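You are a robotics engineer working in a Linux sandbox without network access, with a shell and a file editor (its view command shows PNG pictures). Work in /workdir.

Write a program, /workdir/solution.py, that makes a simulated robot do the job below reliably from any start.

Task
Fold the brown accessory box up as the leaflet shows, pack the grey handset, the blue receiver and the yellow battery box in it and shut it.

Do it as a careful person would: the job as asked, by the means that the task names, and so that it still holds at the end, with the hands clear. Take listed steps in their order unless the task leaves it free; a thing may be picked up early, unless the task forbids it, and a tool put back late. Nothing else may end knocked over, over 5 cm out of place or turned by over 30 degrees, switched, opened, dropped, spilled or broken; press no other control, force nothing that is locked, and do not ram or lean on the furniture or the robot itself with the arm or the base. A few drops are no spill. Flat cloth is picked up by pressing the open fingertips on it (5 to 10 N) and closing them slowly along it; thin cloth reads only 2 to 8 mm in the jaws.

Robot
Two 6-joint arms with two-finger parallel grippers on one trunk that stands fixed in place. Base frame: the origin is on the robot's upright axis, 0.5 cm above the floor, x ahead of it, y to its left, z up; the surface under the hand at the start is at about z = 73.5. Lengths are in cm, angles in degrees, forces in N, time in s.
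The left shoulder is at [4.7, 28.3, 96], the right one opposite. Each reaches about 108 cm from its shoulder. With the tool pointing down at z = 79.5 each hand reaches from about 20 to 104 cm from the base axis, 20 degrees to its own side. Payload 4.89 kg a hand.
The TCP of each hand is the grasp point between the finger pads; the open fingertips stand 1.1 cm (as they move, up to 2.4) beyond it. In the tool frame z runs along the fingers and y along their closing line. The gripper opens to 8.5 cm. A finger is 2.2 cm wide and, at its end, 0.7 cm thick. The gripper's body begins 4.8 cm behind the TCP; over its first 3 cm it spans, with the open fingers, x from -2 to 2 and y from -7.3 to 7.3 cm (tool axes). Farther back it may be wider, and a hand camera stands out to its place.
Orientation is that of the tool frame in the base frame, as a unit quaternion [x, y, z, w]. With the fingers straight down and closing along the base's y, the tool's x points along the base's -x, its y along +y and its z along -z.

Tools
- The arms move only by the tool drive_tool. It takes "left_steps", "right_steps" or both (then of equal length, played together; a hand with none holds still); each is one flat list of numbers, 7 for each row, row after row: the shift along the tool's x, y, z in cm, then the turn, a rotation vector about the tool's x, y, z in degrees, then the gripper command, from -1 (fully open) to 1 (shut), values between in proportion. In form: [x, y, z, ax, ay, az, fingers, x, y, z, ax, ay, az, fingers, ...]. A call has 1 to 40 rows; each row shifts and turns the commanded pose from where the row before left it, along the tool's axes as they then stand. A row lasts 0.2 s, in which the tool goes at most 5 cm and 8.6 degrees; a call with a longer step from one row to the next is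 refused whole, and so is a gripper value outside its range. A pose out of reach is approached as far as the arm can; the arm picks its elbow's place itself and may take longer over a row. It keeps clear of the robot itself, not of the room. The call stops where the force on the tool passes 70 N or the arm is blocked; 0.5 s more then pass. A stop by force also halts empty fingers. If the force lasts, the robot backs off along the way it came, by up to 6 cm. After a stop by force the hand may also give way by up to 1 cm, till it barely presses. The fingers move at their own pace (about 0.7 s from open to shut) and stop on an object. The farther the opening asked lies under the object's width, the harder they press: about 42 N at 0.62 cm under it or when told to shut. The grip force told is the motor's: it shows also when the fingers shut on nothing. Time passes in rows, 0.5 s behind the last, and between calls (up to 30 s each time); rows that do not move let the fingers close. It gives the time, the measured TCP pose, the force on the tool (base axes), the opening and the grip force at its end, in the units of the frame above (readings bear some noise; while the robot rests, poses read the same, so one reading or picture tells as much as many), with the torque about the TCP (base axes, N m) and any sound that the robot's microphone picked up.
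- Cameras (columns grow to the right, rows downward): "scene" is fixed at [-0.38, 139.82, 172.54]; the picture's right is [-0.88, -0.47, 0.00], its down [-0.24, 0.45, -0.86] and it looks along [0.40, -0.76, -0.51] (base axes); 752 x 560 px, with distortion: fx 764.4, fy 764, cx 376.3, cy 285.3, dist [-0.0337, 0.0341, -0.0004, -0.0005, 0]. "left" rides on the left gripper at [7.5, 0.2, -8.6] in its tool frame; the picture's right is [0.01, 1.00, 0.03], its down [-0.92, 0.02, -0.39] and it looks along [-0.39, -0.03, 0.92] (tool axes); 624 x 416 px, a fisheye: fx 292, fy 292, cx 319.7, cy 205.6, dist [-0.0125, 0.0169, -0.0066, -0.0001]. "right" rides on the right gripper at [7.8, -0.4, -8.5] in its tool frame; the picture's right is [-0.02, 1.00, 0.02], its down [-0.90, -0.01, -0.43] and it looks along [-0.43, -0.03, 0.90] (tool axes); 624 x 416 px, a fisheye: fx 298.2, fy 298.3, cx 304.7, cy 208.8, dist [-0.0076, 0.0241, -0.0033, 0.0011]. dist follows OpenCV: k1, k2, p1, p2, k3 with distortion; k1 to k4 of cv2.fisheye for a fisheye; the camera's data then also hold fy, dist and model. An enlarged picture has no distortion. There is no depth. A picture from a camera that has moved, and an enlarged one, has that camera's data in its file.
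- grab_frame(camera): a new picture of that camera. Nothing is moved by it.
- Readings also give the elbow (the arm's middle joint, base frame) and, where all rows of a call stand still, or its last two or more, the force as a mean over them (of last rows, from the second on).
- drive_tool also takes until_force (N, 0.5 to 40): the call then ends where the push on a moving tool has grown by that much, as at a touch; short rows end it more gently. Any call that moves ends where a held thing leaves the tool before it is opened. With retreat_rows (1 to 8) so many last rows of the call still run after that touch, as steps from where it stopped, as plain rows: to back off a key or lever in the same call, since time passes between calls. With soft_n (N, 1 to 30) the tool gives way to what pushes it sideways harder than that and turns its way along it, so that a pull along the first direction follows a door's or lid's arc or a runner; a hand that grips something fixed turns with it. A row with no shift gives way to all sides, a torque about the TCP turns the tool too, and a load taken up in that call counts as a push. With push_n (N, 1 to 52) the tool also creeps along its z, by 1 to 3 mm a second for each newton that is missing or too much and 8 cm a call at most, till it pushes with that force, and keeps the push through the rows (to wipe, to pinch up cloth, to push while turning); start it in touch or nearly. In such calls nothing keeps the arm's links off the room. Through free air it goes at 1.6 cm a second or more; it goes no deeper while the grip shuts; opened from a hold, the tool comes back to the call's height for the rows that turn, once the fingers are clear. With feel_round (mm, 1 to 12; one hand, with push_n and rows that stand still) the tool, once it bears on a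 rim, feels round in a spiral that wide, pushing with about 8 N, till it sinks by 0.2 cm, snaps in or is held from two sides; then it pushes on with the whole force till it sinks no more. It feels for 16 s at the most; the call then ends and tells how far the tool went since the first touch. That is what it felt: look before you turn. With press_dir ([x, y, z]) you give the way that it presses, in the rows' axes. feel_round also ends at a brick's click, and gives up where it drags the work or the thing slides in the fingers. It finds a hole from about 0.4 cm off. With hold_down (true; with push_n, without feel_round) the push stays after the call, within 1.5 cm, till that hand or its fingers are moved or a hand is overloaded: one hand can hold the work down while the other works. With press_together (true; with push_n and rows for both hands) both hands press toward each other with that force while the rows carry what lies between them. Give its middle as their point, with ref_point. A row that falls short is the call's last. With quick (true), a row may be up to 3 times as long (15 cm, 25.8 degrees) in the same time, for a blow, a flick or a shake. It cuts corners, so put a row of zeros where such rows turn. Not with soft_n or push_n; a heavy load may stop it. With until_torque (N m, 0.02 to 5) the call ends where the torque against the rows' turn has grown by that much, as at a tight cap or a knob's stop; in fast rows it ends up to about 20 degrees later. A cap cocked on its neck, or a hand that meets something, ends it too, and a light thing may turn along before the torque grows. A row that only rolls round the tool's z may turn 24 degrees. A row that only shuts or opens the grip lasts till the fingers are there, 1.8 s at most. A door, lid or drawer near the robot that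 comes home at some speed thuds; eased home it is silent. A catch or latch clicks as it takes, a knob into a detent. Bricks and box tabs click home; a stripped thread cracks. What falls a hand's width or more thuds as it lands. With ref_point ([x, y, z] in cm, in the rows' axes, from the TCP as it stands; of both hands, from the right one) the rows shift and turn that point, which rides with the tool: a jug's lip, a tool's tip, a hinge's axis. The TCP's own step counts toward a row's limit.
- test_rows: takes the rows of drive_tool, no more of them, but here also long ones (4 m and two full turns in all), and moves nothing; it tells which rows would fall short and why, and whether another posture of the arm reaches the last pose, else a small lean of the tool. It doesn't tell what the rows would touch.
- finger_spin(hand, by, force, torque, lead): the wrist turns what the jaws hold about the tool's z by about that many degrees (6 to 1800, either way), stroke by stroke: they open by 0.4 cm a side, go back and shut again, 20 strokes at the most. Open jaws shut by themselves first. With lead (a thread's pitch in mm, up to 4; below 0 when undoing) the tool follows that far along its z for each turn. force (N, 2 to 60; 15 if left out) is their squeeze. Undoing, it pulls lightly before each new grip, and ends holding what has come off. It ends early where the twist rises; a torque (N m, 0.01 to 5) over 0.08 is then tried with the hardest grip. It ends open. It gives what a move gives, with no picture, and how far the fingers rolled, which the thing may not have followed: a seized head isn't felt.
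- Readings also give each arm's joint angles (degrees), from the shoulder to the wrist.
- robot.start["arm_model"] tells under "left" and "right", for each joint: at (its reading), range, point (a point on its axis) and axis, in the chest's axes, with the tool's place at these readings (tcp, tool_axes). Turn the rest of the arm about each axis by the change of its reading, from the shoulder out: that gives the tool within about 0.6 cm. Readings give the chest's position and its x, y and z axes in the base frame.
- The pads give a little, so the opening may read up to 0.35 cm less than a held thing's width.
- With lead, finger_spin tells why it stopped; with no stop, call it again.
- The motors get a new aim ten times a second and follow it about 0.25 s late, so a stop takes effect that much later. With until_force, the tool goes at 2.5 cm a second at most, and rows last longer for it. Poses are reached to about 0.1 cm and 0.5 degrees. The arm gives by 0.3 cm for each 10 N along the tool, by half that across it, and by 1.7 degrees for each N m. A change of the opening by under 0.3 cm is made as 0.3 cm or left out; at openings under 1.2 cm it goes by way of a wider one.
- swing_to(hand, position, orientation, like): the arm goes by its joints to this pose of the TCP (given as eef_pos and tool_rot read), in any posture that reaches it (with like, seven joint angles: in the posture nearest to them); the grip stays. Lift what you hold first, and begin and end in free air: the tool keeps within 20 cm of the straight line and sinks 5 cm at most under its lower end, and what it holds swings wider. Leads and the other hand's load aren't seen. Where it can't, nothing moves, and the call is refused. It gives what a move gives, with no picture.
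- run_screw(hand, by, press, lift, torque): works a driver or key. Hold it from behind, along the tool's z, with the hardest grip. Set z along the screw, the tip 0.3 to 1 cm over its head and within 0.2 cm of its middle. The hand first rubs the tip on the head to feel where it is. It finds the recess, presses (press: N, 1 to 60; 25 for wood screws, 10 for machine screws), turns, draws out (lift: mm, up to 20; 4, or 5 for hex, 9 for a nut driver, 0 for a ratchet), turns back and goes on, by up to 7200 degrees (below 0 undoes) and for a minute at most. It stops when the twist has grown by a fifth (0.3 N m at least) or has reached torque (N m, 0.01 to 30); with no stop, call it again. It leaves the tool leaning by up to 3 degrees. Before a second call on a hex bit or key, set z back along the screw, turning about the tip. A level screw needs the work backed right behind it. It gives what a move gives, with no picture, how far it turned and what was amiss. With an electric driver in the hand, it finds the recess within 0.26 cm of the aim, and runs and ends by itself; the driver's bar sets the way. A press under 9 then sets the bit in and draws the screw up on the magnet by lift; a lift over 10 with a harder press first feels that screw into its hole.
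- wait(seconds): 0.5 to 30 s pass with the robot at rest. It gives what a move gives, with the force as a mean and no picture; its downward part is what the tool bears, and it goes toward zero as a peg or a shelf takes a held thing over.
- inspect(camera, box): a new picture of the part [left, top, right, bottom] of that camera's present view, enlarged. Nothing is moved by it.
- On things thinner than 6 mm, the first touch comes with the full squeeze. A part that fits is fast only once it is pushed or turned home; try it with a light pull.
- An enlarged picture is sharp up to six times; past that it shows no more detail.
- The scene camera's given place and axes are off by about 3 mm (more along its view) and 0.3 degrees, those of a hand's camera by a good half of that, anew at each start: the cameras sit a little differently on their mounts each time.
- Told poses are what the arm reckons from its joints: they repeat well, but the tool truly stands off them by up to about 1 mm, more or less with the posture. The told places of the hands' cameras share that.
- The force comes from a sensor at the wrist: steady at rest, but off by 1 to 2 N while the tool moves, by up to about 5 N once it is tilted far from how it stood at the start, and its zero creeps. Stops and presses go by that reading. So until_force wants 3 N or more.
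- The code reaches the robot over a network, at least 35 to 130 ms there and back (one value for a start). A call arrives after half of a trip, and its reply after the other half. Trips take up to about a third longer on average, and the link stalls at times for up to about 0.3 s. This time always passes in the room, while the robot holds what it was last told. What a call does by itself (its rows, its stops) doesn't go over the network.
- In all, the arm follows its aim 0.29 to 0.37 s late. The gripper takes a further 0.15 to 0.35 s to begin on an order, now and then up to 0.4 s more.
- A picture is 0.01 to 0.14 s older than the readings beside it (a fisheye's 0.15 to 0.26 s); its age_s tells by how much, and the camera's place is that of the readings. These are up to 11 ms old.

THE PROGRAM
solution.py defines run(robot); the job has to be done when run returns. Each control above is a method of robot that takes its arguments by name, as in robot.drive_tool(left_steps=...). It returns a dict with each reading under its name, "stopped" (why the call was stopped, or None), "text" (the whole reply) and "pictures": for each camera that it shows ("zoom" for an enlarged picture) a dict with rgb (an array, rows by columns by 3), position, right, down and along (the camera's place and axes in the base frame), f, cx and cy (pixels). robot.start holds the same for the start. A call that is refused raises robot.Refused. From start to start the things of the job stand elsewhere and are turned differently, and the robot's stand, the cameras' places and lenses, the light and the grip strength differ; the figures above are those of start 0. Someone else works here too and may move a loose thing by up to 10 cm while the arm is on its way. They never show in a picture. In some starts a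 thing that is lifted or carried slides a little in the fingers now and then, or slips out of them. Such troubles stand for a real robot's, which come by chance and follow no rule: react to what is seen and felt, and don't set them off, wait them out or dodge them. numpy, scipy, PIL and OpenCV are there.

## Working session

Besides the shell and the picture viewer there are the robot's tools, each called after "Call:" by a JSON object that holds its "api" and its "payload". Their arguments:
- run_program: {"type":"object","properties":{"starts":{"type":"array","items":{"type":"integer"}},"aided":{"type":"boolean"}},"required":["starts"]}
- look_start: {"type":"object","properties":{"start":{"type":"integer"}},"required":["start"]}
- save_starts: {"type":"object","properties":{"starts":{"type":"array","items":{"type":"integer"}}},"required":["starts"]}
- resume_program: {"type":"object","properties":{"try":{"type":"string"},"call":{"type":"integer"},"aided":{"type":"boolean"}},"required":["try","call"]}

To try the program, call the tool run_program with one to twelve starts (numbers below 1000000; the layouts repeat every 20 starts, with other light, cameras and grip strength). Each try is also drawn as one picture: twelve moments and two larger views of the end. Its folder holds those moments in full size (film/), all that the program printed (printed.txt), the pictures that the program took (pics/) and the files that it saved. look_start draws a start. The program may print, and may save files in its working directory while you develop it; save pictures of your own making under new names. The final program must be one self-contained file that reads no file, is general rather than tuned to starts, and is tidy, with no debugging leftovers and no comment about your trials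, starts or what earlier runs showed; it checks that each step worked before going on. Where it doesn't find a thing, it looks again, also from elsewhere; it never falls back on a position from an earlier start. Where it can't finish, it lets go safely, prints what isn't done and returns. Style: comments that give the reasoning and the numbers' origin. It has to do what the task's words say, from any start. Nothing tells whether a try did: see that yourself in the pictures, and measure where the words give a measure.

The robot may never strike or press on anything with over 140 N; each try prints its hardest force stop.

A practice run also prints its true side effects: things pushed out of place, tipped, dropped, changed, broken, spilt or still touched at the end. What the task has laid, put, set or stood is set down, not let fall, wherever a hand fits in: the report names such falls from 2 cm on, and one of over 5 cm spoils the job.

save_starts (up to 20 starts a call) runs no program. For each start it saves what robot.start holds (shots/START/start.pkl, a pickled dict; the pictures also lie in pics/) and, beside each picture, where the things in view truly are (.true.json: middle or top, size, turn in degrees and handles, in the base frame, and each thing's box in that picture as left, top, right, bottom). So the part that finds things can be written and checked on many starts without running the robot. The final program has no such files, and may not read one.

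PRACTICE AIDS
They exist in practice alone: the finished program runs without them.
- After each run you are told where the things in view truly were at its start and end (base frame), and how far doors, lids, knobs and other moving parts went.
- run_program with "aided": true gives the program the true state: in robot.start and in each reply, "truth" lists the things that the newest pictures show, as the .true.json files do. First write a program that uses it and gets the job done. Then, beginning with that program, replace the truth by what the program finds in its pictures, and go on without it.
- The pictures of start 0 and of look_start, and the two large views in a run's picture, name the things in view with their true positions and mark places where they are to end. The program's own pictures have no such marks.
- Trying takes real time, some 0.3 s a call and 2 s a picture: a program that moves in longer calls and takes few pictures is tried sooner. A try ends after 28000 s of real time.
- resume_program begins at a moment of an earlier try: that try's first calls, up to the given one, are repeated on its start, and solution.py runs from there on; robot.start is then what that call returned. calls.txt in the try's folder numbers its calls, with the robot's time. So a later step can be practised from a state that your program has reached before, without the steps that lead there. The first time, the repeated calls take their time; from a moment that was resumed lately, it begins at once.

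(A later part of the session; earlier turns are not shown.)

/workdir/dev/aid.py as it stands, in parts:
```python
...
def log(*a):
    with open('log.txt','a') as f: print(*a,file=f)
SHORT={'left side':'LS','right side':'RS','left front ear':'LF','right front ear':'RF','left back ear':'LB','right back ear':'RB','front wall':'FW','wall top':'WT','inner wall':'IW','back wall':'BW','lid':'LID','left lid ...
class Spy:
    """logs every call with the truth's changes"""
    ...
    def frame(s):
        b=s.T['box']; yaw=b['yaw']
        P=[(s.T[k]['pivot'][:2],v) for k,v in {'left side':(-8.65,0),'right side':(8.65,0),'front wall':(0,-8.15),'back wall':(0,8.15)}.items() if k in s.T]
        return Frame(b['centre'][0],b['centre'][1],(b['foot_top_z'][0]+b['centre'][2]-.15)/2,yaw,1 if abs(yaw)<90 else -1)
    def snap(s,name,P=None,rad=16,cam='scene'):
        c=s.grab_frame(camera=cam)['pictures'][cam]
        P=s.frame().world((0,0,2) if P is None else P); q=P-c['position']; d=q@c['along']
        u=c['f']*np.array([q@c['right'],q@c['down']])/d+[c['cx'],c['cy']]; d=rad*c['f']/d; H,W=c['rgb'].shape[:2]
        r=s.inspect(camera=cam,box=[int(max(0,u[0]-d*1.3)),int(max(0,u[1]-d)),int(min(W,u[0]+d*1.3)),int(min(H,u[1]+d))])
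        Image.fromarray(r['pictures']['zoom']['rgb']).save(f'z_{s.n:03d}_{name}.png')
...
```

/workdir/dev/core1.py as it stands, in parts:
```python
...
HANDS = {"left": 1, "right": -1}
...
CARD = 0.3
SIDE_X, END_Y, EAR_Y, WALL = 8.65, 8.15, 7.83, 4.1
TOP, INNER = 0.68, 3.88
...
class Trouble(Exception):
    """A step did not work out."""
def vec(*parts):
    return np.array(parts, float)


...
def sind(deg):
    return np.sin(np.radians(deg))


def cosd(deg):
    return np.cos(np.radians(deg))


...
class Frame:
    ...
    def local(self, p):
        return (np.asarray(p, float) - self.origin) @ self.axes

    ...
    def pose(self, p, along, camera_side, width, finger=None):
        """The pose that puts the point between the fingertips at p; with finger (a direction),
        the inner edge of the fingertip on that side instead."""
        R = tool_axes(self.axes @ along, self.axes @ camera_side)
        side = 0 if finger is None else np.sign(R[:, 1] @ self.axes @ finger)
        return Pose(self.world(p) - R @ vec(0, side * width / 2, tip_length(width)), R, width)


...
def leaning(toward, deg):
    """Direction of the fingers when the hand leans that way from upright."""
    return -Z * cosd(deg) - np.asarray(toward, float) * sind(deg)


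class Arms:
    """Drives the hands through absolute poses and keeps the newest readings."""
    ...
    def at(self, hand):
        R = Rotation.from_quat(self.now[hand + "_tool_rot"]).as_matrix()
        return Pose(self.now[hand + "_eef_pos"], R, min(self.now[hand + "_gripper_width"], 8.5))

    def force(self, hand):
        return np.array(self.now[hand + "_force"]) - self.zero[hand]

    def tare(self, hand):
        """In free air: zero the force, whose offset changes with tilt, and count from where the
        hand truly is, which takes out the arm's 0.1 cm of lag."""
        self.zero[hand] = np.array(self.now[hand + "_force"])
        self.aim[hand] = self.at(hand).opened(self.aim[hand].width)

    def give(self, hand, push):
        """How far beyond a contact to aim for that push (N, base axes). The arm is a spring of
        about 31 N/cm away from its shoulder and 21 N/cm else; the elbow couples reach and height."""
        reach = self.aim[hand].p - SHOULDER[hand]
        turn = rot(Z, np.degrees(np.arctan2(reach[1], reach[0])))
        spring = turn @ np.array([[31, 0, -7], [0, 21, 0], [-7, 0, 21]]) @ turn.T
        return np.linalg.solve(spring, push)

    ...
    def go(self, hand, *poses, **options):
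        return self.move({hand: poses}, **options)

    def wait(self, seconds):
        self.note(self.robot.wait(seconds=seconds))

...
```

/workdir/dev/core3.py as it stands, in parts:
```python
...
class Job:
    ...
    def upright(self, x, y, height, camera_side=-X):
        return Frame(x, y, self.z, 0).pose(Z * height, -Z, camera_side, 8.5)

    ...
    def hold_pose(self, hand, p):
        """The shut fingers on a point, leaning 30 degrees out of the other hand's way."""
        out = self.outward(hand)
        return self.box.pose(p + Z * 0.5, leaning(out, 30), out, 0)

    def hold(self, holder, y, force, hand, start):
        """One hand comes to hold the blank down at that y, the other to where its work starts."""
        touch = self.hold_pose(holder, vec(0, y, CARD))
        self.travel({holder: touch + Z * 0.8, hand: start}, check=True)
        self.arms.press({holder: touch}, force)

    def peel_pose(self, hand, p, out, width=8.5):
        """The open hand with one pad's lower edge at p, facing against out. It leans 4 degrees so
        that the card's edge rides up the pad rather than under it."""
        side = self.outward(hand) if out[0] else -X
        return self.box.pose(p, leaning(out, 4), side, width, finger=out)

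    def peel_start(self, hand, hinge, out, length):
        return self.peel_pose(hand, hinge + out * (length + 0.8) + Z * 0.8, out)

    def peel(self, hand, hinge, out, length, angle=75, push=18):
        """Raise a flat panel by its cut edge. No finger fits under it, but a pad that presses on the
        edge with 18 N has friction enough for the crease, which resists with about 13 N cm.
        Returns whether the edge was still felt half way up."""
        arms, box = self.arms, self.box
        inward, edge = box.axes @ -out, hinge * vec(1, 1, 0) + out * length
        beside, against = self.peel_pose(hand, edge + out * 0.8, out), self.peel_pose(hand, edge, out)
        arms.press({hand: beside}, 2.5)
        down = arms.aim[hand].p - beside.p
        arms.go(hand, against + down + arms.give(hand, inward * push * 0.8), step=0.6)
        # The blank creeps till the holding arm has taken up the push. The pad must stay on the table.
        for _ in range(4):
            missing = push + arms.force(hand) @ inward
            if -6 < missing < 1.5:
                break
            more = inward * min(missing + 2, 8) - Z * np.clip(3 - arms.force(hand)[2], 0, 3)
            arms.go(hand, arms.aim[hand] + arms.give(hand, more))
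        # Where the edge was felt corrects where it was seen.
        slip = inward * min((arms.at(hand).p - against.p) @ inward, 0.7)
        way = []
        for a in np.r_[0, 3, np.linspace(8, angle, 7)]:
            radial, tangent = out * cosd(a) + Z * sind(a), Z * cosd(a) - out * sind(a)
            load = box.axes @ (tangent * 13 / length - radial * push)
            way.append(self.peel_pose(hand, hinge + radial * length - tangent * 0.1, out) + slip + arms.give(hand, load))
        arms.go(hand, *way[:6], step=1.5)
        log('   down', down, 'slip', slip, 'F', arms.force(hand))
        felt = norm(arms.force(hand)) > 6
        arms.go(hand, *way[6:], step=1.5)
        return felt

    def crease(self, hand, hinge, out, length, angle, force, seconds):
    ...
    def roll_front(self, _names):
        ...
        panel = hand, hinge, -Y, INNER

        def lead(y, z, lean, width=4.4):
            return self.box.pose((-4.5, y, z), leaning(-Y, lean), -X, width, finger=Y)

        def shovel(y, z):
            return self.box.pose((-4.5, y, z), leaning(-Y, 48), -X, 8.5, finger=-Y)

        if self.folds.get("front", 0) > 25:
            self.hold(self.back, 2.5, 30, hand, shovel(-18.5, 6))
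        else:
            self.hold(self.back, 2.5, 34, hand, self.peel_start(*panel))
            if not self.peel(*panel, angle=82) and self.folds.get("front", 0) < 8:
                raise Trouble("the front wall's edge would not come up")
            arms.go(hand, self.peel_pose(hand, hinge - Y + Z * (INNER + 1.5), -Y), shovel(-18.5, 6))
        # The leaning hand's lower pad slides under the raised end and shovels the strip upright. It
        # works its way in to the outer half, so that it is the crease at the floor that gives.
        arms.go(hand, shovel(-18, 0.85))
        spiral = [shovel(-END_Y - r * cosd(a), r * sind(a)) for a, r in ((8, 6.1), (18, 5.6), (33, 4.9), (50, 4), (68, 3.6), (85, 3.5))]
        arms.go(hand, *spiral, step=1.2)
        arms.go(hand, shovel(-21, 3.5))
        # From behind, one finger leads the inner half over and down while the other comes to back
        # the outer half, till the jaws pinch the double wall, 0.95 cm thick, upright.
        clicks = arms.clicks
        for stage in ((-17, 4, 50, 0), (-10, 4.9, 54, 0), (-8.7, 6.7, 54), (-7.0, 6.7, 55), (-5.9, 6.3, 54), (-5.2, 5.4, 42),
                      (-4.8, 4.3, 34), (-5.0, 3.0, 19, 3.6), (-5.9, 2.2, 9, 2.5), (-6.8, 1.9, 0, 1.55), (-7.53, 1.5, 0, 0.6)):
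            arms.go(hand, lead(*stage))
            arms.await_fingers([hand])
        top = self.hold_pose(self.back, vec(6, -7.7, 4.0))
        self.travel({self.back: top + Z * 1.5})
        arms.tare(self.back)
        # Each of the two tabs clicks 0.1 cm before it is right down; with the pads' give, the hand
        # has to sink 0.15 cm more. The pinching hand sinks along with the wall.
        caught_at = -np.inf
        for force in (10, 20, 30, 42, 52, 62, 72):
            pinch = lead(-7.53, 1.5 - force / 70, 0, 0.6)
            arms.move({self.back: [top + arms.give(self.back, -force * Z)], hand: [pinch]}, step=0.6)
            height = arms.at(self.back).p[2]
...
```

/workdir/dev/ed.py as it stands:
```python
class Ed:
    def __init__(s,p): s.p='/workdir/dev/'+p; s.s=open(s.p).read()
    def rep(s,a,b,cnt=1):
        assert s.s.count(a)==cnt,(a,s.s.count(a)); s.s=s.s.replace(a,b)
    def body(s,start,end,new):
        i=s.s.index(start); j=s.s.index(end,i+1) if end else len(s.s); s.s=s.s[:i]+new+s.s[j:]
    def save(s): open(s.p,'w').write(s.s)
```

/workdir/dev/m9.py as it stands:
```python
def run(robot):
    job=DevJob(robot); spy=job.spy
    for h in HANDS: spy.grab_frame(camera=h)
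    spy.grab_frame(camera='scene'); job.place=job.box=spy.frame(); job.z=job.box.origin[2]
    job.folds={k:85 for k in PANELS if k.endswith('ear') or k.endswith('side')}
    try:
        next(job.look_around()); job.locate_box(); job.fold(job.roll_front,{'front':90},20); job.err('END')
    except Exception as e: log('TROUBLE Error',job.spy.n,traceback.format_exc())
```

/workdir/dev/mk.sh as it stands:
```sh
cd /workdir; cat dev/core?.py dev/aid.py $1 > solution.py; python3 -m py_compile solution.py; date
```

```bash
cd /workdir && cut -c1-190 $(ls -d runs/* | tail -1)/log.txt
```

```text
0 start 185s LS84 RS84 LF86 RF86 box[62.8, -3.4, 74.7] y0 t0
4 hover 189s lF[0.8 0.1 0.0] w8.47 rF[0.5 0.0 0.2] w8.5 LB87 RB86
5 wait 190s lF[0.6 0.1 0.1] w8.47 rF[0.1 -0.3 0.1] w8.5 
8 hover 193s lF[0.5 0.0 -0.1] w8.47 rF[-0.3 0.4 0.3] w8.5 
9 wait 194s lF[0.6 -0.1 -0.2] w8.47 rF[0.5 0.3 -0.6] w8.5 
12 hover 197s lF[0.6 0.4 0.3] w8.47 rF[0.2 -0.5 0.1] w8.5 
13 wait 198s lF[0.7 -0.3 0.2] w8.47 rF[0.1 -0.4 0.2] w8.5 
  box match 0.97 0 0.97 [] []
== 15 198s located at [62.8 -3.4] 0.0 err [0.14 0.15 0.  ] -0.1 LS84 RS84 LF86 RF86 LB87 RB86
16 hover 202s lF[-0.5 -0.4 0.8] w0.0 rF[0.3 0.0 0.0] w8.5 
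17 wait 203s lF[-0.4 -0.2 0.7] w0.0 rF[0.7 0.2 0.0] w8.5 
  confirm [ 0.1  -0.12  0.  ] 0.02 0.94
20 travel 205s lF[-0.6 -0.3 1.0] w0.0 rF[0.0 0.1 0.2] w8.5 
21 press 206s lF[-2.7 -4.6 39.0] w0.0 RF85
22 press 208s rF[0.7 0.0 3.3] w8.5 
23 peel 209s rF[-0.1 -16.4 2.0] w8.57 box[62.8, -3.2, 74.7] y0 t0
24 peel 210s rF[-0.4 -20.9 1.7] w8.57 
25 peel 212s rF[1.0 -16.7 7.9] w8.57 WT15 IW27 box[62.8, -3.0, 74.7] y0 t0
   down [-0.03 -0.01 -0.13] slip [0.   0.16 0.  ] F [  1.2 -16.7   8. ]
26 peel 213s rF[0.0 -6.1 13.4] w8.57 WT5 IW75
27 roll_front 215s rF[2.0 1.0 0.6] w8.5 FW0 WT1 IW35
28 roll_front 217s rF[1.6 0.9 0.1] w8.5 
29 roll_front 220s rF[2.3 -2.7 1.5] w8.5 FW15 WT11 IW131
30 roll_front 222s rF[2.2 0.9 0.3] w8.5 FW5 WT2 IW66
31 roll_front 224s rF[2.3 1.3 -0.3] w0.0 
32 roll_front 225s rF[1.5 -0.3 1.3] w0.0 FW15 WT8 IW108
33 roll_front 226s rF[3.5 -0.5 2.3] w4.44 FW3 WT6 IW112
34 roll_front 227s rF[1.9 -1.4 2.1] w4.44 FW11 WT10 IW134 box[62.8, -3.1, 74.7] y0 t0
35 roll_front 228s rF[2.3 -2.2 1.9] w4.44 IW144
36 roll_front 229s rF[2.4 -0.7 2.0] w4.44 FW7 WT9 IW147
37 roll_front 230s rF[2.9 0.3 2.0] w4.44 FW5 IW154
38 roll_front 231s rF[2.1 0.9 2.2] w3.64 FW2 WT6 IW148
39 roll_front 233s rF[1.7 1.3 2.8] w2.52 WT7 IW146
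40 roll_front 234s rF[0.7 0.3 2.0] w1.5 FW3 IW144
41 roll_front 235s rF[-0.2 1.3 2.3] w0.63 LF87 FW2 IW150
42 hover 238s lF[0.2 0.4 0.6] w0.0 IW151
43 travel 238s lF[0.2 -0.5 0.6] w0.0 LF88 FW3
44 roll_front 240s lF[-0.8 -0.1 3.0] w0.0 rF[0.4 1.2 2.1] w0.63 RS86 RF80 IW153 BW-1 box[62.8, -3.1, 74.8] y0 t0
45 roll_front 241s lF[-3.6 1.2 7.5] w0.0 rF[1.2 0.4 1.8] w0.66 RS91 LF89 RF81 IW155 box[62.8, -3.2, 74.9] y0 t1
46 roll_front 242s lF[-5.0 0.7 15.0] w0.0 rF[1.0 0.1 3.2] w0.66 RS92 WT8 box[62.8, -3.2, 75.0] y0 t2
47 roll_front 243s lF[-5.3 1.2 24.7] w0.0 rF[1.7 0.7 4.4] w0.63 FW1 WT9 box[62.8, -3.2, 74.8] y0 t1
48 roll_front 244s lF[-5.1 1.7 32.2] w0.0 rF[1.3 0.0 5.9] w0.66 WT10
49 roll_front 245s lF[-3.6 3.0 40.4] w0.0 rF[0.9 0.3 9.9] w0.66 FW0 WT11 box[62.9, -3.2, 74.8] y0 t0
50 roll_front 246s lF[-5.1 4.9 49.0] w0.0 rF[3.4 0.6 9.7] w0.63 
51 roll_front 247s lF[-0.2 0.0 0.3] w0.0 RS90 LF91 RF82 FW2 WT19 BW-1 box[63.0, -3.5, 74.8] y-2 t1
52 roll_front 250s rF[0.3 -0.2 -0.6] w2.97 LF86 FW5 WT5 IW93 BW0 box[63.0, -4.5, 74.7] y-2 t0
  AGAIN the front wall's tabs did not click home
53 let_go 251s lF[-0.1 -0.4 0.4] w0.8 rF[0.0 0.1 -0.2] w3.74 
54 let_go 254s lF[-0.2 -0.5 0.3] w0.8 rF[0.5 0.0 -0.6] w3.74 
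55 hover 257s lF[0.9 -0.3 -0.3] w8.5 rF[-0.1 0.3 0.2] w8.5 
56 wait 258s lF[0.8 0.0 -0.2] w8.5 rF[-0.1 0.1 0.2] w8.5 
  box match 0.74 1 0.77 [0] [25]
== 58 258s located at [63.  -4.5] -2.0 err [0.22 0.07 0.  ] 0.7 LS84 RS90 LF86 RF82 LB87 RB86 FW5 WT5 IW93
  AGAIN ['front']
59 hover 262s lF[-0.6 0.0 0.3] w0.0 rF[0.3 0.1 -0.2] w8.5 
60 wait 263s lF[-0.4 0.2 0.5] w0.0 rF[0.2 -0.2 0.2] w8.5 
  confirm [ 0.03 -0.17  0.  ] 0.15 0.76
63 travel 264s lF[0.0 -0.2 0.6] w0.0 rF[0.3 -0.2 0.0] w8.5 
64 press 266s lF[-0.8 -7.6 39.2] w0.0 
65 press 267s rF[0.2 -0.1 4.2] w8.57 
66 press 268s rF[1.2 0.3 1.7] w8.5 
67 peel 269s rF[0.0 -1.4 1.4] w8.5 
68 peel 270s rF[0.3 -0.6 1.2] w8.5 
69 peel 271s rF[0.6 -2.5 3.5] w8.5 
70 peel 272s rF[0.4 -1.4 1.8] w8.5 
71 peel 273s rF[0.5 -1.1 1.2] w8.5 
72 peel 275s rF[0.2 -0.3 -0.4] w8.5 
   down [-0.01 -0.   -0.03] slip [0.02 0.7  0.  ] F [-0.4  0.  -0.2]
73 peel 276s rF[0.5 -0.3 0.2] w8.5 
74 roll_front 278s rF[2.0 0.8 -0.4] w8.5 
75 roll_front 279s rF[1.9 1.3 0.0] w8.5 
76 roll_front 282s rF[1.9 0.2 1.1] w8.5 FW9 WT8 IW134
77 roll_front 284s rF[2.0 1.2 0.2] w8.5 FW5 WT3 IW75
78 roll_front 286s rF[2.1 1.0 0.3] w0.0 
79 roll_front 287s rF[1.8 1.0 0.3] w0.0 FW8 WT6 IW108
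80 roll_front 289s rF[2.2 1.5 3.0] w4.55 FW0 WT2
81 roll_front 290s rF[3.5 1.1 2.4] w4.51 FW4 WT8 IW128
82 roll_front 291s rF[1.1 1.1 1.8] w4.44 FW5 WT9 IW144
83 roll_front 292s rF[2.3 1.3 2.0] w4.44 FW3 IW145
84 roll_front 293s rF[1.5 0.6 2.8] w4.48 FW2 IW149
85 roll_front 294s rF[0.4 0.8 1.8] w3.57 LF87 FW3 IW148
86 roll_front 295s rF[0.6 1.9 1.5] w2.45 IW146
87 roll_front 296s rF[0.0 1.1 1.9] w1.5 LF86 IW144
88 roll_front 297s rF[1.0 -0.2 1.5] w0.53 LF90 FW5 WT10 IW149
89 hover 299s lF[-0.3 0.2 0.9] w0.0 FW4 WT9 IW150 box[63.0, -4.5, 74.7] y-1 t0
90 travel 300s lF[-0.3 -0.4 1.0] w0.0 
91 roll_front 302s lF[-0.3 -0.1 1.2] w0.0 rF[0.1 1.2 1.9] w0.49 LF91 IW152
92 roll_front 303s lF[-1.8 -0.1 4.5] w0.0 rF[0.6 0.9 2.3] w0.49 RS91 RF81 IW154
93 roll_front 304s lF[-1.8 0.3 12.3] w0.0 rF[1.0 -0.2 2.1] w0.53 RS92 FW3 WT10 IW155
94 roll_front 305s lF[-2.7 0.8 22.1] w0.0 rF[1.3 -0.1 2.5] w0.53 FW0 WT12
95 roll_front 306s lF[-2.3 1.7 30.0] w0.0 rF[1.2 -0.6 5.6] w0.53 
96 roll_front 306s lF[-2.0 3.0 37.4] w0.0 rF[1.2 -0.4 7.3] w0.53 WT13
97 roll_front 308s lF[-1.1 0.4 5.5] w0.0 rF[1.5 1.4 3.9] w0.49 RS90 LF93 RF82 RB85 FW2 WT19 BW0 box[63.2, -4.7, 74.7] y-2 t0
98 roll_front 310s lF[-0.2 -0.2 0.6] w0.0 
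99 roll_front 313s rF[0.6 -0.2 -0.4] w3.01 LF86 FW5 WT7 IW93 box[63.0, -5.8, 74.7] y-2 t0
  AGAIN the front wall's tabs did not click home
100 let_go 314s lF[0.3 -0.4 -0.1] w0.8 rF[0.4 -0.4 -0.8] w3.81 
101 let_go 317s lF[0.0 -0.3 0.7] w0.8 rF[0.0 0.0 -0.6] w3.81 
102 hover 320s lF[0.8 0.3 -0.3] w8.47 rF[0.0 -0.2 -0.2] w8.5 LID0
103 wait 321s lF[0.6 0.3 -0.3] w8.47 rF[0.0 -0.2 -0.3] w8.5 
  box match 0.76 1 0.71 [25] [30]
== 105 321s located at [63.  -5.8] -2.0 err [0.26 0.09 0.  ] 0.6 LS84 RS90 LF86 RF82 LB87 RB85 FW5 WT7 IW93
  AGAIN ['front']
106 hover 325s lF[-0.2 0.1 0.8] w0.0 rF[0.5 -0.5 -0.1] w8.5 
107 wait 326s lF[0.1 -0.1 0.7] w0.0 rF[0.3 -0.1 -0.1] w8.5 
  confirm [ 0.03 -0.18  0.  ] 0.15 0.74
110 travel 328s lF[-0.2 -0.4 0.6] w0.0 rF[0.9 0.0 -0.1] w8.5 
111 press 330s lF[2.2 -5.6 35.4] w0.0 
112 press 331s rF[1.4 0.5 3.9] w8.57 
113 peel 332s rF[0.1 -1.3 2.2] w8.5 
114 peel 333s rF[-0.4 -2.2 3.4] w8.5 
115 peel 334s rF[1.1 -1.5 1.8] w8.5 
116 peel 335s rF[0.8 -2.5 3.3] w8.5 
117 peel 336s rF[0.1 -1.4 1.8] w8.5 
118 peel 337s rF[0.2 -0.2 -0.3] w8.5 
   down [-0.03 -0.01 -0.13] slip [0.02 0.7  0.  ] F [-0.6  0.2 -0.5]
119 peel 339s rF[0.5 -0.1 -0.3] w8.5 
120 roll_front 341s rF[1.9 1.3 -0.2] w8.5 
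121 roll_front 342s rF[2.2 0.9 0.6] w8.5 
122 roll_front 345s rF[1.8 -0.4 1.0] w8.5 FW8 WT10 IW132
123 roll_front 346s rF[1.9 1.4 0.1] w8.5 FW5 WT5 IW75
124 roll_front 348s rF[2.7 1.5 0.8] w0.0 
125 roll_front 350s rF[2.8 1.0 0.8] w0.0 FW8 WT8 IW107
126 roll_front 351s rF[3.4 1.9 3.0] w4.51 FW0 WT4 IW108
127 roll_front 352s rF[2.8 0.7 1.6] w4.48 FW4 WT10 IW128
128 roll_front 353s rF[1.5 0.6 2.0] w4.41 FW5 WT11 IW144
129 roll_front 354s rF[1.3 1.8 1.9] w4.41 FW4 IW143
130 roll_front 355s rF[2.9 1.1 2.5] w4.41 LF87 FW2 IW150
131 roll_front 356s rF[1.3 0.7 1.6] w3.6 FW3 IW146
132 roll_front 358s rF[1.8 0.7 2.1] w2.48 IW145
133 roll_front 359s rF[0.7 0.7 1.5] w1.61 FW4 IW142
134 roll_front 360s rF[0.5 0.5 1.3] w0.56 LF90 IW147
135 hover 362s lF[-0.1 0.2 0.8] w0.0 IW149 box[63.0, -5.8, 74.7] y-1 t0
136 travel 363s lF[0.2 -0.3 0.9] w0.0 
137 roll_front 365s lF[-0.1 -0.2 0.8] w0.0 rF[0.2 1.0 1.6] w0.56 LF91 IW151
138 roll_front 366s lF[-0.5 -0.1 5.2] w0.0 rF[-0.1 0.5 1.6] w0.56 RS92 RF81 FW3 IW153
139 roll_front 367s lF[-1.6 1.1 13.0] w0.0 rF[1.1 0.1 1.7] w0.56 FW2 IW154
140 roll_front 368s lF[-2.5 2.0 21.5] w0.0 rF[0.7 -0.3 3.6] w0.56 FW1 WT12 IW155 BW-1 box[63.0, -5.8, 74.8] y-1 t1
141 roll_front 369s lF[-1.2 1.7 29.6] w0.0 rF[1.1 -0.3 5.4] w0.56 FW0 box[63.0, -5.8, 74.8] y-1 t0
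142 roll_front 369s lF[0.0 0.0 0.7] w0.0 rF[1.3 0.4 2.7] w0.56 RS91 LF93 RF82 FW2 WT17 IW154 box[63.1, -6.0, 74.8] y-2 t0
143 roll_front 370s lF[-0.9 -0.7 4.1] w0.0 rF[-1.1 2.2 4.6] w0.53 RS90 LF94 WT19 IW155 BW0 LID0 box[63.1, -6.0, 74.7] y-2 t0
144 roll_front 371s lF[-0.4 0.1 -0.2] w0.0 WT20
145 roll_front 374s rF[0.6 0.3 -0.8] w2.97 LF86 FW5 WT7 IW93 box[63.1, -7.1, 74.7] y-2 t0
  AGAIN the front wall's tabs did not click home
146 let_go 376s lF[0.0 -0.1 0.4] w0.8 rF[0.0 0.2 -0.2] w3.74 
147 let_go 378s lF[0.2 -0.5 0.3] w0.8 rF[0.2 0.0 -1.5] w3.74 
148 hover 382s lF[0.3 0.0 -0.1] w8.47 rF[-0.4 0.1 0.0] w8.5 
149 wait 383s lF[0.4 -0.1 0.1] w8.47 rF[-0.4 0.3 -0.2] w8.5 
  box match 0.77 1 0.71 [25] [30]
== 151 383s located at [63.1 -7.1] -2.0 err [0.21 0.11 0.  ] 0.1 LS84 RS90 LF86 RF82 LB87 RB85 FW5 WT7 IW93
  AGAIN ['front']
TROUBLE Error 151 Traceback (most recent call last):
  File "solution.py", line 1554, in run
    next(job.look_around()); job.locate_box(); job.fold(job.roll_front,{'front':90},20); job.err('END')
                                               ~~~~~~~~^^^^^^^^^^^^^^^^^^^^^^^^^^^^^^^^
  File "solution.py", line 1404, in fold
    self.make_room()
    ~~~~~~~~~~~~~~^^
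  File "solution.py", line 1127, in make_room
    goal = working_place(self.table, self.items, self.box, 0.7 * 2.4 ** attempt)
  File "solution.py", line 662, in working_place
    best = min(sorted(frames, key=awkwardness)[:250], key=with_the_way)
               ~~~~~~^^^^^^^^^^^^^^^^^^^^^^^^^
  File "solution.py", line 650, in awkwardness
    cramped = (lack(table.margin(frame.world(LANDINGS)), 1.5) ** 2 + lack(table.clearance(frame.world(ROOM)), 2) ** 2
                    ^^^^^^^^^^^^
AttributeError: 'NoneType' object has no attribute 'margin'
```

```bash
cd /workdir && head -3 runs/053_start67/calls.txt; wc -l runs/053_start67/calls.txt; cat > dev/m10.py <<'E'
def run(robot):
    spy=Spy(robot)
    for h in HANDS: spy.grab_frame(camera=h)
    spy.grab_frame(camera='scene'); box=spy.frame(); a=Arms(spy); hand='right'
    def shovel(y, z): return box.pose((-4.5, y, z), leaning(-Y, 48), -X, 8.5, finger=-Y)
    def show():
        t=spy.frame(); p=a.at(hand); s=np.sign(p.R[:,1]@t.axes@-Y)
        print(' '.join(f"{v}{spy.T[k]['now']:.0f}" for k,v in SHORT.items() if k in spy.T and v in('FW','WT','IW')), t.origin, t.local(p.tips+s*p.R[:,1]*p.width/2), p.width, a.force(hand))
    a.wait(1); a.tare(hand); show()
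    for q,r in ((8, 6.1), (13,5.85), (18, 5.6), (25,5.25), (33, 4.9), (41,4.45), (50, 4)):
        a.go(hand, shovel(-END_Y - r * cosd(q), r * sind(q))); a.wait(1); show()
        if q in (8,18,33,50): spy.snap('s',(0,-12,2),9)
E
sh dev/mk.sh dev/m10.py
```

```text
1 3.1 s drive_tool
2 4.2 s wait
3 4.3 s grab_frame
260 runs/053_start67/calls.txt
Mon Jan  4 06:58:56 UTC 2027
```

Call:
{"api": "resume_program", "payload": {"try": "053_start67", "call": 137, "aided": true}}

```text
start 67: the program ran to its end; ended at 238 s after 26 calls; force stops 0; side effects: rk box is still touched; rk box inner is still touched; picture: runs/054_start67/film.png
truly, at the start (base frame, cm): brown accessory box middle [62.6, -20.8, 74.7], turned 14.0 degrees; grey handset middle [57.7, -43.0, 75.5], turned -86.0 degrees; brown accessory box inside top [62.5, -20.7, 74.9], turned 14.0 degrees; blue receiver middle [87.2, -25.8, 75.8], turned -148.0 degrees; yellow battery box middle [64.5, 13.3, 75.4], turned 109.0 degrees; brown accessory box lid flap middle [55.3, 7.4, 74.7], turned to 0.0 degrees (shut 90.0, open 0.0); brown accessory box lid middle [57.6, -1.5, 74.7], turned to 0.0 degrees (shut 90.0, open 0.0); brown accessory box right lid wing middle [67.0, 1.2, 74.7], turned to 0.0 degrees (shut 90.0, open 0.0); brown accessory box left lid wing middle [48.1, -3.7, 74.7], turned to 0.0 degrees (shut 90.0, open 0.0); brown accessory box left front ear middle [54.8, -33.6, 74.7], turned to -0.0 degrees (shut 90.0, open 0.0); brown accessory box back wall middle [60.0, -10.9, 74.7], turned to -0.0 degrees (shut 90.0, open 0.0); brown accessory box left side middle [52.2, -23.5, 74.7], turned to 0.0 degrees (shut 90.0, open 0.0); brown accessory box right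 back ear middle [70.4, -8.3, 74.7], turned to 0.0 degrees (shut 90.0, open 0.0); brown accessory box left back ear middle [49.7, -13.7, 74.7], turned to 0.0 degrees (shut 90.0, open 0.0); brown accessory box wall top middle [65.7, -33.0, 74.7], turned to 0.0 degrees (shut 90.0, open 0.0); brown accessory box inner wall middle [66.3, -35.3, 74.7], turned to 0.0 degrees (shut 90.0, open 0.0)
truly, at the end (base frame, cm): brown accessory box middle [62.8, -3.0, 74.7], turned 0.0 degrees; grey handset middle [57.7, -43.0, 75.5], turned -86.0 degrees; brown accessory box inside top [62.8, -2.9, 74.9], turned 0.0 degrees; blue receiver middle [87.2, -25.8, 75.8], turned -148.0 degrees; yellow battery box middle [64.5, 36.5, 75.4], turned -180.0 degrees; brown accessory box left front ear middle [56.5, -11.0, 77.0], turned to 86.1 degrees (shut 90.0, open 0.0); brown accessory box inner wall middle [62.8, -14.0, 77.5], turned to 115.1 degrees (shut 90.0, open 0.0); brown accessory box back wall middle [62.9, 7.2, 74.7], turned to 0.0 degrees (shut 90.0, open 0.0); brown accessory box right back ear middle [69.4, 5.0, 77.0], turned to 85.5 degrees (shut 90.0, open 0.0); brown accessory box front wall middle [62.8, -13.2, 75.4], turned to 18.4 degrees (shut 90.0, open 0.0); brown accessory box left back ear middle [56.3, 4.9, 77.0], turned to 86.9 degrees (shut 90.0, open 0.0); brown accessory box wall top middle [62.8, -15.4, 76.2], turned to 12.9 degrees (shut 90.0, open 0.0); brown accessory box right side middle [71.7, -3.1, 76.8], turned to 84.1 degrees (shut 90.0, open 0.0); brown accessory box left side middle [54.0, -3.0, 76.8], turned to 84.2 degrees (shut 90.0, open 0.0); brown accessory box right front ear middle [69.1, -11.1, 77.0], turned to 85.4 degrees (shut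 90.0, open 0.0); brown accessory box lid middle [62.9, 16.9, 74.7], turned to -0.0 degrees (shut 90.0, open 0.0)
truly, parts that move: brown accessory box lid flap turns from 90 (shut) to 0 (open) degrees: 0 at the start, 0 to 0 on the way, 0 at the end; brown accessory box lid turns from 90 (shut) to 0 (open) degrees: 0 at the start, 0 to 0 on the way, -0 at the end; brown accessory box right lid wing turns from 90 (shut) to 0 (open) degrees: 0 at the start, 0 to 0 on the way, 0 at the end; brown accessory box left lid wing turns from 90 (shut) to 0 (open) degrees: 0 at the start, 0 to 0 on the way, 0 at the end; brown accessory box left front ear turns from 90 (shut) to 0 (open) degrees: -0 at the start, -0 to 86.1 on the way, 86.1 at the end; brown accessory box back wall turns from 90 (shut) to 0 (open) degrees: -0 at the start, -0 to -0 on the way, 0 at the end; brown accessory box left side turns from 90 (shut) to 0 (open) degrees: 0 at the start, 0 to 84.3 on the way, 84.2 at the end; brown accessory box right back ear turns from 90 (shut) to 0 (open) degrees: 0 at the start, 0 to 85.6 on the way, 85.5 at the end
FW0 WT1 IW35 [62.8  -3.   74.58] [ -4.29 -18.28   0.9 ] 8.5 [0. 0. 0.]
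FW1 WT2 IW35 [62.8  -3.1  74.58] [ -4.53 -14.1    0.88] 8.5 [-0.5  0.2 -0.4]
FW5 WT3 IW37 [62.8  -3.1  74.58] [ -4.51 -13.81   1.3 ] 8.5 [ 0.2 -2.6 -1.5]
FW8 WT5 IW42 [62.8  -3.1  74.58] [ -4.54 -13.55   1.72] 8.5 [ 0.3 -3.7 -0.8]
FW11 WT8 IW56 [62.8  -3.   74.58] [ -4.54 -13.18   2.23] 8.5 [-0.5 -7.6 -0.2]
FW16 WT12 IW68 [62.8  -3.   74.58] [ -4.53 -12.65   2.79] 8.5 [-1.9 -9.6  1.6]
FW22 WT16 IW86 [62.8  -3.   74.58] [ -4.54 -11.98   3.1 ] 8.5 [ -2.  -11.4   3.4]
FW18 WT13 IW115 [62.8  -3.   74.58] [ -4.5  -11.02   3.17] 8.5 [ 0.  -6.8  3. ]
```

```bash
cd /workdir && python3 - <<'E'
import sys; sys.path.insert(0,'dev')
from ed import Ed
e=Ed('core3.py')
e.rep('''        # The leaning hand's lower pad slides under the raised end and shovels the strip upright. It
        # works its way in to the outer half, so that it is the crease at the floor that gives.
        arms.go(hand, shovel(-18, 0.85))
        spiral = [shovel(-END_Y - r * cosd(a), r * sind(a)) for a, r in ((8, 6.1), (18, 5.6), (33, 4.9), (50, 4), (68, 3.6), (85, 3.5))]
        arms.go(hand, *spiral, step=1.2)
        arms.go(hand, shovel(-21, 3.5))
''','''        # The leaning hand's lower pad slides under the raised end and shovels the strip upright.
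        # The pad sticks to the card, so it keeps to a circle round the one crease that is to give.
        arc = [shovel(-END_Y - 5.9 * cosd(a), CARD / 2 + 5.9 * sind(a)) for a in np.linspace(7, 91, 8)]
        arms.go(hand, shovel(-18, 0.85), arc[0], step=2)
        arms.go(hand, *arc[1:])
        arms.go(hand, *arc[-2:2:-1], shovel(-20, 3.5))
''')
e.save()
E
sh dev/mk.sh dev/m9.py
```

```text
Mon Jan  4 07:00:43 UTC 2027
```

Call:
{"api": "resume_program", "payload": {"try": "049_start67", "call": 109, "aided": true}}

```text
start 67: the program ran to its end; ended at 256 s after 57 calls; force stops 0; side effects: none; picture: runs/055_start67/film.png
truly, at the start (base frame, cm): brown accessory box middle [62.6, -20.8, 74.7], turned 14.0 degrees; grey handset middle [57.7, -43.0, 75.5], turned -86.0 degrees; brown accessory box inside top [62.5, -20.7, 74.9], turned 14.0 degrees; blue receiver middle [87.2, -25.8, 75.8], turned -148.0 degrees; yellow battery box middle [64.5, 13.3, 75.4], turned 109.0 degrees; brown accessory box lid flap middle [55.3, 7.4, 74.7], turned to 0.0 degrees (shut 90.0, open 0.0); brown accessory box lid middle [57.6, -1.5, 74.7], turned to 0.0 degrees (shut 90.0, open 0.0); brown accessory box right lid wing middle [67.0, 1.2, 74.7], turned to 0.0 degrees (shut 90.0, open 0.0); brown accessory box left lid wing middle [48.1, -3.7, 74.7], turned to 0.0 degrees (shut 90.0, open 0.0); brown accessory box left front ear middle [54.8, -33.6, 74.7], turned to -0.0 degrees (shut 90.0, open 0.0); brown accessory box back wall middle [60.0, -10.9, 74.7], turned to -0.0 degrees (shut 90.0, open 0.0); brown accessory box left side middle [52.2, -23.5, 74.7], turned to 0.0 degrees (shut 90.0, open 0.0); brown accessory box right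 back ear middle [70.4, -8.3, 74.7], turned to 0.0 degrees (shut 90.0, open 0.0); brown accessory box left back ear middle [49.7, -13.7, 74.7], turned to 0.0 degrees (shut 90.0, open 0.0); brown accessory box wall top middle [65.7, -33.0, 74.7], turned to 0.0 degrees (shut 90.0, open 0.0); brown accessory box inner wall middle [66.3, -35.3, 74.7], turned to 0.0 degrees (shut 90.0, open 0.0)
truly, at the end (base frame, cm): brown accessory box middle [62.8, -3.2, 74.7], turned 0.0 degrees; grey handset middle [57.7, -43.0, 75.5], turned -86.0 degrees; brown accessory box inside top [62.8, -3.0, 74.9], turned 0.0 degrees; blue receiver middle [87.2, -25.8, 75.8], turned -148.0 degrees; yellow battery box middle [64.5, 36.5, 75.4], turned -180.0 degrees; brown accessory box wall top middle [62.8, -11.0, 78.8], turned to 92.6 degrees (shut 90.0, open 0.0); brown accessory box inner wall middle [62.8, -10.6, 76.8], turned to 86.4 degrees (shut 90.0, open 0.0); brown accessory box front wall middle [62.8, -11.4, 76.8], turned to 89.3 degrees (shut 90.0, open 0.0); brown accessory box lid middle [62.8, 16.8, 74.7], turned to 0.1 degrees (shut 90.0, open 0.0); brown accessory box right side middle [71.4, -3.2, 76.8], turned to 89.7 degrees (shut 90.0, open 0.0); brown accessory box left side middle [54.1, -3.2, 76.8], turned to 89.7 degrees (shut 90.0, open 0.0); brown accessory box lid flap middle [62.8, 26.0, 74.7], turned to 0.0 degrees (shut 90.0, open 0.0); brown accessory box right lid wing middle [72.5, 17.0, 74.7], turned to 0.0 degrees (shut 90.0, open 0.0); brown accessory box left lid wing middle [53.0, 17.0, 74.7], turned to 0.0 degrees (shut 90.0, open 0.0); brown accessory box back wall middle [62.8, 7.1, 74.7], turned to -0.1 degrees (shut 90.0, open 0.0); brown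 accessory box right back ear middle [69.1, 4.8, 76.8], turned to 85.5 degrees (shut 90.0, open 0.0)
truly, parts that move: brown accessory box lid flap turns from 90 (shut) to 0 (open) degrees: 0 at the start, 0 to 0 on the way, 0 at the end; brown accessory box lid turns from 90 (shut) to 0 (open) degrees: 0 at the start, 0 to 0.1 on the way, 0.1 at the end; brown accessory box right lid wing turns from 90 (shut) to 0 (open) degrees: 0 at the start, 0 to 0 on the way, 0 at the end; brown accessory box left lid wing turns from 90 (shut) to 0 (open) degrees: 0 at the start, 0 to 0 on the way, 0 at the end; brown accessory box left front ear turns from 90 (shut) to 0 (open) degrees: -0 at the start, -0 to 90.6 on the way, 89.5 at the end; brown accessory box back wall turns from 90 (shut) to 0 (open) degrees: -0 at the start, -0.1 to -0 on the way, -0.1 at the end; brown accessory box left side turns from 90 (shut) to 0 (open) degrees: 0 at the start, 0 to 89.7 on the way, 89.7 at the end; brown accessory box right back ear turns from 90 (shut) to 0 (open) degrees: 0 at the start, 0 to 85.6 on the way, 85.5 at the end
```

```bash
cd /workdir && cut -c1-190 $(ls -d runs/* | tail -1)/log.txt | sed -n 20,62p
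```

```text
26 peel 213s rF[1.9 -4.3 10.7] w8.64 WT4 IW84
27 roll_front 216s rF[1.9 0.6 -0.1] w8.5 FW0 WT1 IW40
28 roll_front 218s rF[2.4 1.2 0.3] w8.5 
29 roll_front 220s rF[2.9 -1.5 3.3] w8.57 LF87 RF87 FW74 WT6 IW59
30 roll_front 222s rF[1.6 1.4 0.4] w8.5 LF86 RF86 FW34 WT1 IW41
31 roll_front 223s rF[2.1 1.2 0.1] w0.0 
32 roll_front 224s rF[2.7 -3.0 4.2] w0.0 FW63 WT5 IW55
33 roll_front 226s rF[2.4 -0.4 0.7] w4.41 FW68 WT4 IW53
34 roll_front 226s rF[1.4 -0.8 1.2] w4.41 LF88 RF88 FW80 WT5 IW55
35 roll_front 227s rF[2.3 -0.1 1.7] w4.41 LF89 RF89 FW87 WT6 IW59
36 roll_front 228s rF[2.9 -0.7 2.5] w4.41 LF90 RF90 FW90 WT8 IW72
37 roll_front 229s rF[0.6 -0.8 3.9] w4.44 LF91 RF91 FW91 WT13 IW89
38 roll_front 231s rF[1.8 0.2 3.5] w3.64 LF90 RF90 FW90 WT12 IW112
39 roll_front 232s rF[1.5 5.3 5.1] w2.62 LS85 RS85 WT13 IW127 box[62.8, -3.1, 74.7] y0 t0
40 roll_front 233s rF[2.1 8.8 1.4] w2.03 LS86 RS86 FW91 WT26
41 wait 234s lF[-1.4 2.0 38.8] w0.0 rF[2.0 6.0 1.9] w1.85 WT32 IW125
42 roll_front 236s rF[-0.2 4.0 4.0] w1.15 LS87 RS87 WT48
43 wait 237s lF[-1.6 2.3 39.2] w0.0 rF[0.8 2.7 2.3] w1.01 WT55 IW122
44 wait 238s lF[-1.6 2.5 39.3] w0.0 rF[1.2 2.1 2.3] w0.91 WT58 IW121
45 hover 240s lF[-0.3 -0.3 0.6] w0.0 WT59 IW120
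46 travel 241s lF[-0.2 0.2 0.8] w0.0 WT60
47 roll_front 243s lF[-3.4 1.2 15.1] w0.0 rF[-0.2 0.3 6.4] w0.91 LS88 RS88 IW119
48 roll_front 244s lF[-1.1 0.8 22.9] w0.0 rF[0.1 0.5 8.0] w0.91 FW90 WT64 IW116
49 roll_front 245s lF[-1.8 2.5 29.0] w0.0 rF[-0.2 -0.8 6.9] w0.94 LS89 RS89 WT82 IW99 heard: click, click
50 roll_front 246s lF[-2.1 3.0 36.8] w0.0 rF[0.2 0.0 8.2] w0.91 WT90 IW91
51 roll_front 247s lF[-2.0 3.5 44.5] w0.0 rF[0.3 -0.4 10.4] w0.91 LS90 RS90 WT94 IW86
52 roll_front 248s lF[-0.3 -0.3 0.7] w0.0 WT95
53 roll_front 250s rF[0.2 0.1 -0.4] w2.97 FW89 WT93 box[62.8, -3.2, 74.7] y0 t0
54 hover 255s lF[1.0 -0.2 -0.3] w8.47 rF[0.2 -0.3 -0.5] w8.5 
55 wait 256s lF[0.7 -0.2 -0.2] w8.47 rF[0.4 -0.2 -0.6] w8.5 
  box match 0.83 1 0.82 [90] [90]
== 57 256s located at [62.8 -3.2] 0.0 err [0.38 0.14 0.  ] 0.6 LS90 RS90 LF90 RF90 LB87 RB86 FW89 WT93 IW86
== 57 256s END at [62.8 -3.2] 0.0 err [0.38 0.14 0.  ] 0.6 LS90 RS90 LF90 RF90 LB87 RB86 FW89 WT93 IW86
```

```bash
cd /workdir && for d in runs/036* runs/038* runs/04[0-2]*; do grep -m1 -B1 "click, click" $d/log.txt | head -1 | grep -o "w[01]\.[0-9]*" | sort | tail -1; done | sort | tr '\n' ' '; python3 - <<'E'
import sys; sys.path.insert(0,'dev')
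from ed import Ed
e=Ed('core3.py')
s=open('dev/core3.py').read()
a=s.index('        if self.folds.get("front", 0) > 25:'); b=s.index('        # From behind, one finger leads')
e.rep(s[a:b],'''        raised = self.folds.get("front", 0) >= 20
        self.hold(self.back, 2.5, 34, hand, shovel(-18.5, 6) if raised else self.peel_start(*panel))
        if not raised:
            self.peel(*panel, angle=82)
            arms.go(hand, self.peel_pose(hand, hinge - Y + Z * (INNER + 1.5), -Y), shovel(-18.5, 6))
        # The leaning hand's lower pad feels its way under the raised end and shovels the strip upright.
        # It sticks to the card, so it must not near the crease at the floor: the inner half would give instead.
        arms.go(hand, shovel(-18, 0.85))
        arms.tare(hand)
        for radius in (7.2, 6.2, 5.8, 5.4, 5, 4.6, 4.2, 3.8):
            arms.go(hand, shovel(-END_Y - radius, 0.85), step=1.5)
            if norm(arms.force(hand)) > 3.5:
                break
        if not (raised or 3.8 < radius < 7.2):
            raise Trouble("the front wall's edge would not come up")
        arc = [shovel(-END_Y - radius * cosd(a), (radius + 0.6) * sind(a)) for a in range(20, 96, 15)]
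        arms.go(hand, *arc)
        arms.go(hand, *arc[-2:1:-1], shovel(-20, 3.5))
''')
e.rep('''        top = self.hold_pose(self.back, vec(6, -7.7, 4.0))
''','''        if arms.at(hand).width < 0.75:
            raise Trouble("the front wall is not between the jaws")
        top = self.hold_pose(self.back, vec(6, -7.7, 4.0))
''')
e.rep('''which resists with about 13 N cm.
        Returns whether the edge was still felt half way up."""''','''which resists with about 13 N cm."""''')
e.rep('''        arms.go(hand, *way[:6], step=1.5)
        log('   down', down, 'slip', slip, 'F', arms.force(hand))
        felt = norm(arms.force(hand)) > 6
        arms.go(hand, *way[6:], step=1.5)
        return felt
''','''        arms.go(hand, *way, step=1.5)
''')
e.save()
E
sed -e "s/job.locate_box(); /job.folds['front']=0; job.locate_box('front'); /" dev/m9.py > dev/m11.py
sh dev/mk.sh dev/m11.py
```

```text
w0.91 w0.91 w0.91 w0.92 w0.92 w0.92 w0.92 w0.92 w0.92 w0.92 w0.92 w0.92 w0.92 w0.92 w0.92 w0.92 w0.93 w0.93 w0.93 w0.93 w0.93 w0.93 w0.93 w0.94 w0.94 w0.94 w0.94 w0.96 w0.96 w0.96 w0.97 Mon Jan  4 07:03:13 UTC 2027
```

Call:
{"api": "resume_program", "payload": {"try": "053_start67", "call": 167, "aided": true}}

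```text
start 67: the program ran to its end; ended at 711 s after 355 calls; force stops 1, the hardest at 72 N; side effects: none; picture: runs/056_start67/film.png
truly, at the start (base frame, cm): brown accessory box middle [62.6, -20.8, 74.7], turned 14.0 degrees; grey handset middle [57.7, -43.0, 75.5], turned -86.0 degrees; brown accessory box inside top [62.5, -20.7, 74.9], turned 14.0 degrees; blue receiver middle [87.2, -25.8, 75.8], turned -148.0 degrees; yellow battery box middle [64.5, 13.3, 75.4], turned 109.0 degrees; brown accessory box lid flap middle [55.3, 7.4, 74.7], turned to 0.0 degrees (shut 90.0, open 0.0); brown accessory box lid middle [57.6, -1.5, 74.7], turned to 0.0 degrees (shut 90.0, open 0.0); brown accessory box right lid wing middle [67.0, 1.2, 74.7], turned to 0.0 degrees (shut 90.0, open 0.0); brown accessory box left lid wing middle [48.1, -3.7, 74.7], turned to 0.0 degrees (shut 90.0, open 0.0); brown accessory box left front ear middle [54.8, -33.6, 74.7], turned to -0.0 degrees (shut 90.0, open 0.0); brown accessory box back wall middle [60.0, -10.9, 74.7], turned to -0.0 degrees (shut 90.0, open 0.0); brown accessory box left side middle [52.2, -23.5, 74.7], turned to 0.0 degrees (shut 90.0, open 0.0); brown accessory box right back ear middle [70.4, -8.3, 74.7], turned to 0.0 degrees (shut 90.0, open 0.0); brown accessory box left back ear middle [49.7, -13.7, 74.7], turned to 0.0 degrees (shut 90.0, open 0.0); brown accessory box wall top middle [65.7, -33.0, 74.7], turned to 0.0 degrees (shut 90.0, open 0.0); brown accessory box inner wall middle [66.3, -35.3, 74.7], turned to 0.0 degrees (shut 90.0, open 0.0)
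truly, at the end (base frame, cm): brown accessory box middle [63.3, -6.5, 74.7], turned 0.0 degrees; grey handset middle [57.7, -43.0, 75.5], turned -86.0 degrees; brown accessory box inside top [63.3, -6.4, 74.9], turned 0.0 degrees; blue receiver middle [87.2, -25.8, 75.8], turned -148.0 degrees; yellow battery box middle [64.5, 36.5, 75.4], turned -180.0 degrees; brown accessory box inner wall middle [63.4, -16.7, 79.1], turned to 93.1 degrees (shut 90.0, open 0.0); brown accessory box wall top middle [63.4, -18.1, 77.6], turned to 8.9 degrees (shut 90.0, open 0.0); brown accessory box right front ear middle [69.5, -14.5, 76.8], turned to 85.5 degrees (shut 90.0, open 0.0); brown accessory box left front ear middle [57.2, -14.6, 76.8], turned to 86.1 degrees (shut 90.0, open 0.0); brown accessory box front wall middle [63.4, -16.3, 76.0], turned to 39.3 degrees (shut 90.0, open 0.0); brown accessory box lid middle [63.2, 13.4, 74.7], turned to 0.0 degrees (shut 90.0, open 0.0); brown accessory box right side middle [72.0, -6.5, 76.8], turned to 88.3 degrees (shut 90.0, open 0.0); brown accessory box left side middle [54.6, -6.6, 76.8], turned to 88.2 degrees (shut 90.0, open 0.0); brown accessory box lid flap middle [63.1, 22.7, 74.7], turned to 0.1 degrees (shut 90.0, open 0.0); brown accessory box right lid wing middle [72.9, 13.7, 74.7], turned to 0.0 degrees (shut 90.0, open 0.0); brown accessory box left lid wing middle [53.4, 13.6, 74.7], turned to 0.0 degrees (shut 90.0, open 0.0)
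truly, parts that move: brown accessory box lid flap turns from 90 (shut) to 0 (open) degrees: 0 at the start, 0 to 0.1 on the way, 0.1 at the end; brown accessory box lid turns from 90 (shut) to 0 (open) degrees: 0 at the start, -0.1 to 0.1 on the way, 0 at the end; brown accessory box right lid wing turns from 90 (shut) to 0 (open) degrees: 0 at the start, 0 to 0 on the way, 0 at the end; brown accessory box left lid wing turns from 90 (shut) to 0 (open) degrees: 0 at the start, 0 to 0 on the way, 0 at the end; brown accessory box left front ear turns from 90 (shut) to 0 (open) degrees: -0 at the start, -0 to 105.2 on the way, 86.1 at the end; brown accessory box back wall turns from 90 (shut) to 0 (open) degrees: -0 at the start, -1.1 to 0.1 on the way, -0 at the end; brown accessory box left side turns from 90 (shut) to 0 (open) degrees: 0 at the start, 0 to 91.2 on the way, 88.2 at the end; brown accessory box right back ear turns from 90 (shut) to 0 (open) degrees: 0 at the start, 0 to 85.5 on the way, 85.2 at the end
Looking again: the front wall is not between the jaws
Looking again: the front wall is not between the jaws
Looking again: a move was cut short: stopped in row 1 (left hand): the force on the tool passed its limit at 72 N (the readings are from after the stop); the commanded pose is now the measured one
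Looking again: the front wall is not between the jaws
Looking again: the front wall is not between the jaws
Looking again: the front wall is not between the jaws
Looking again: the front wall's tabs did not click home
Looking again: the front wall is not between the jaws
```

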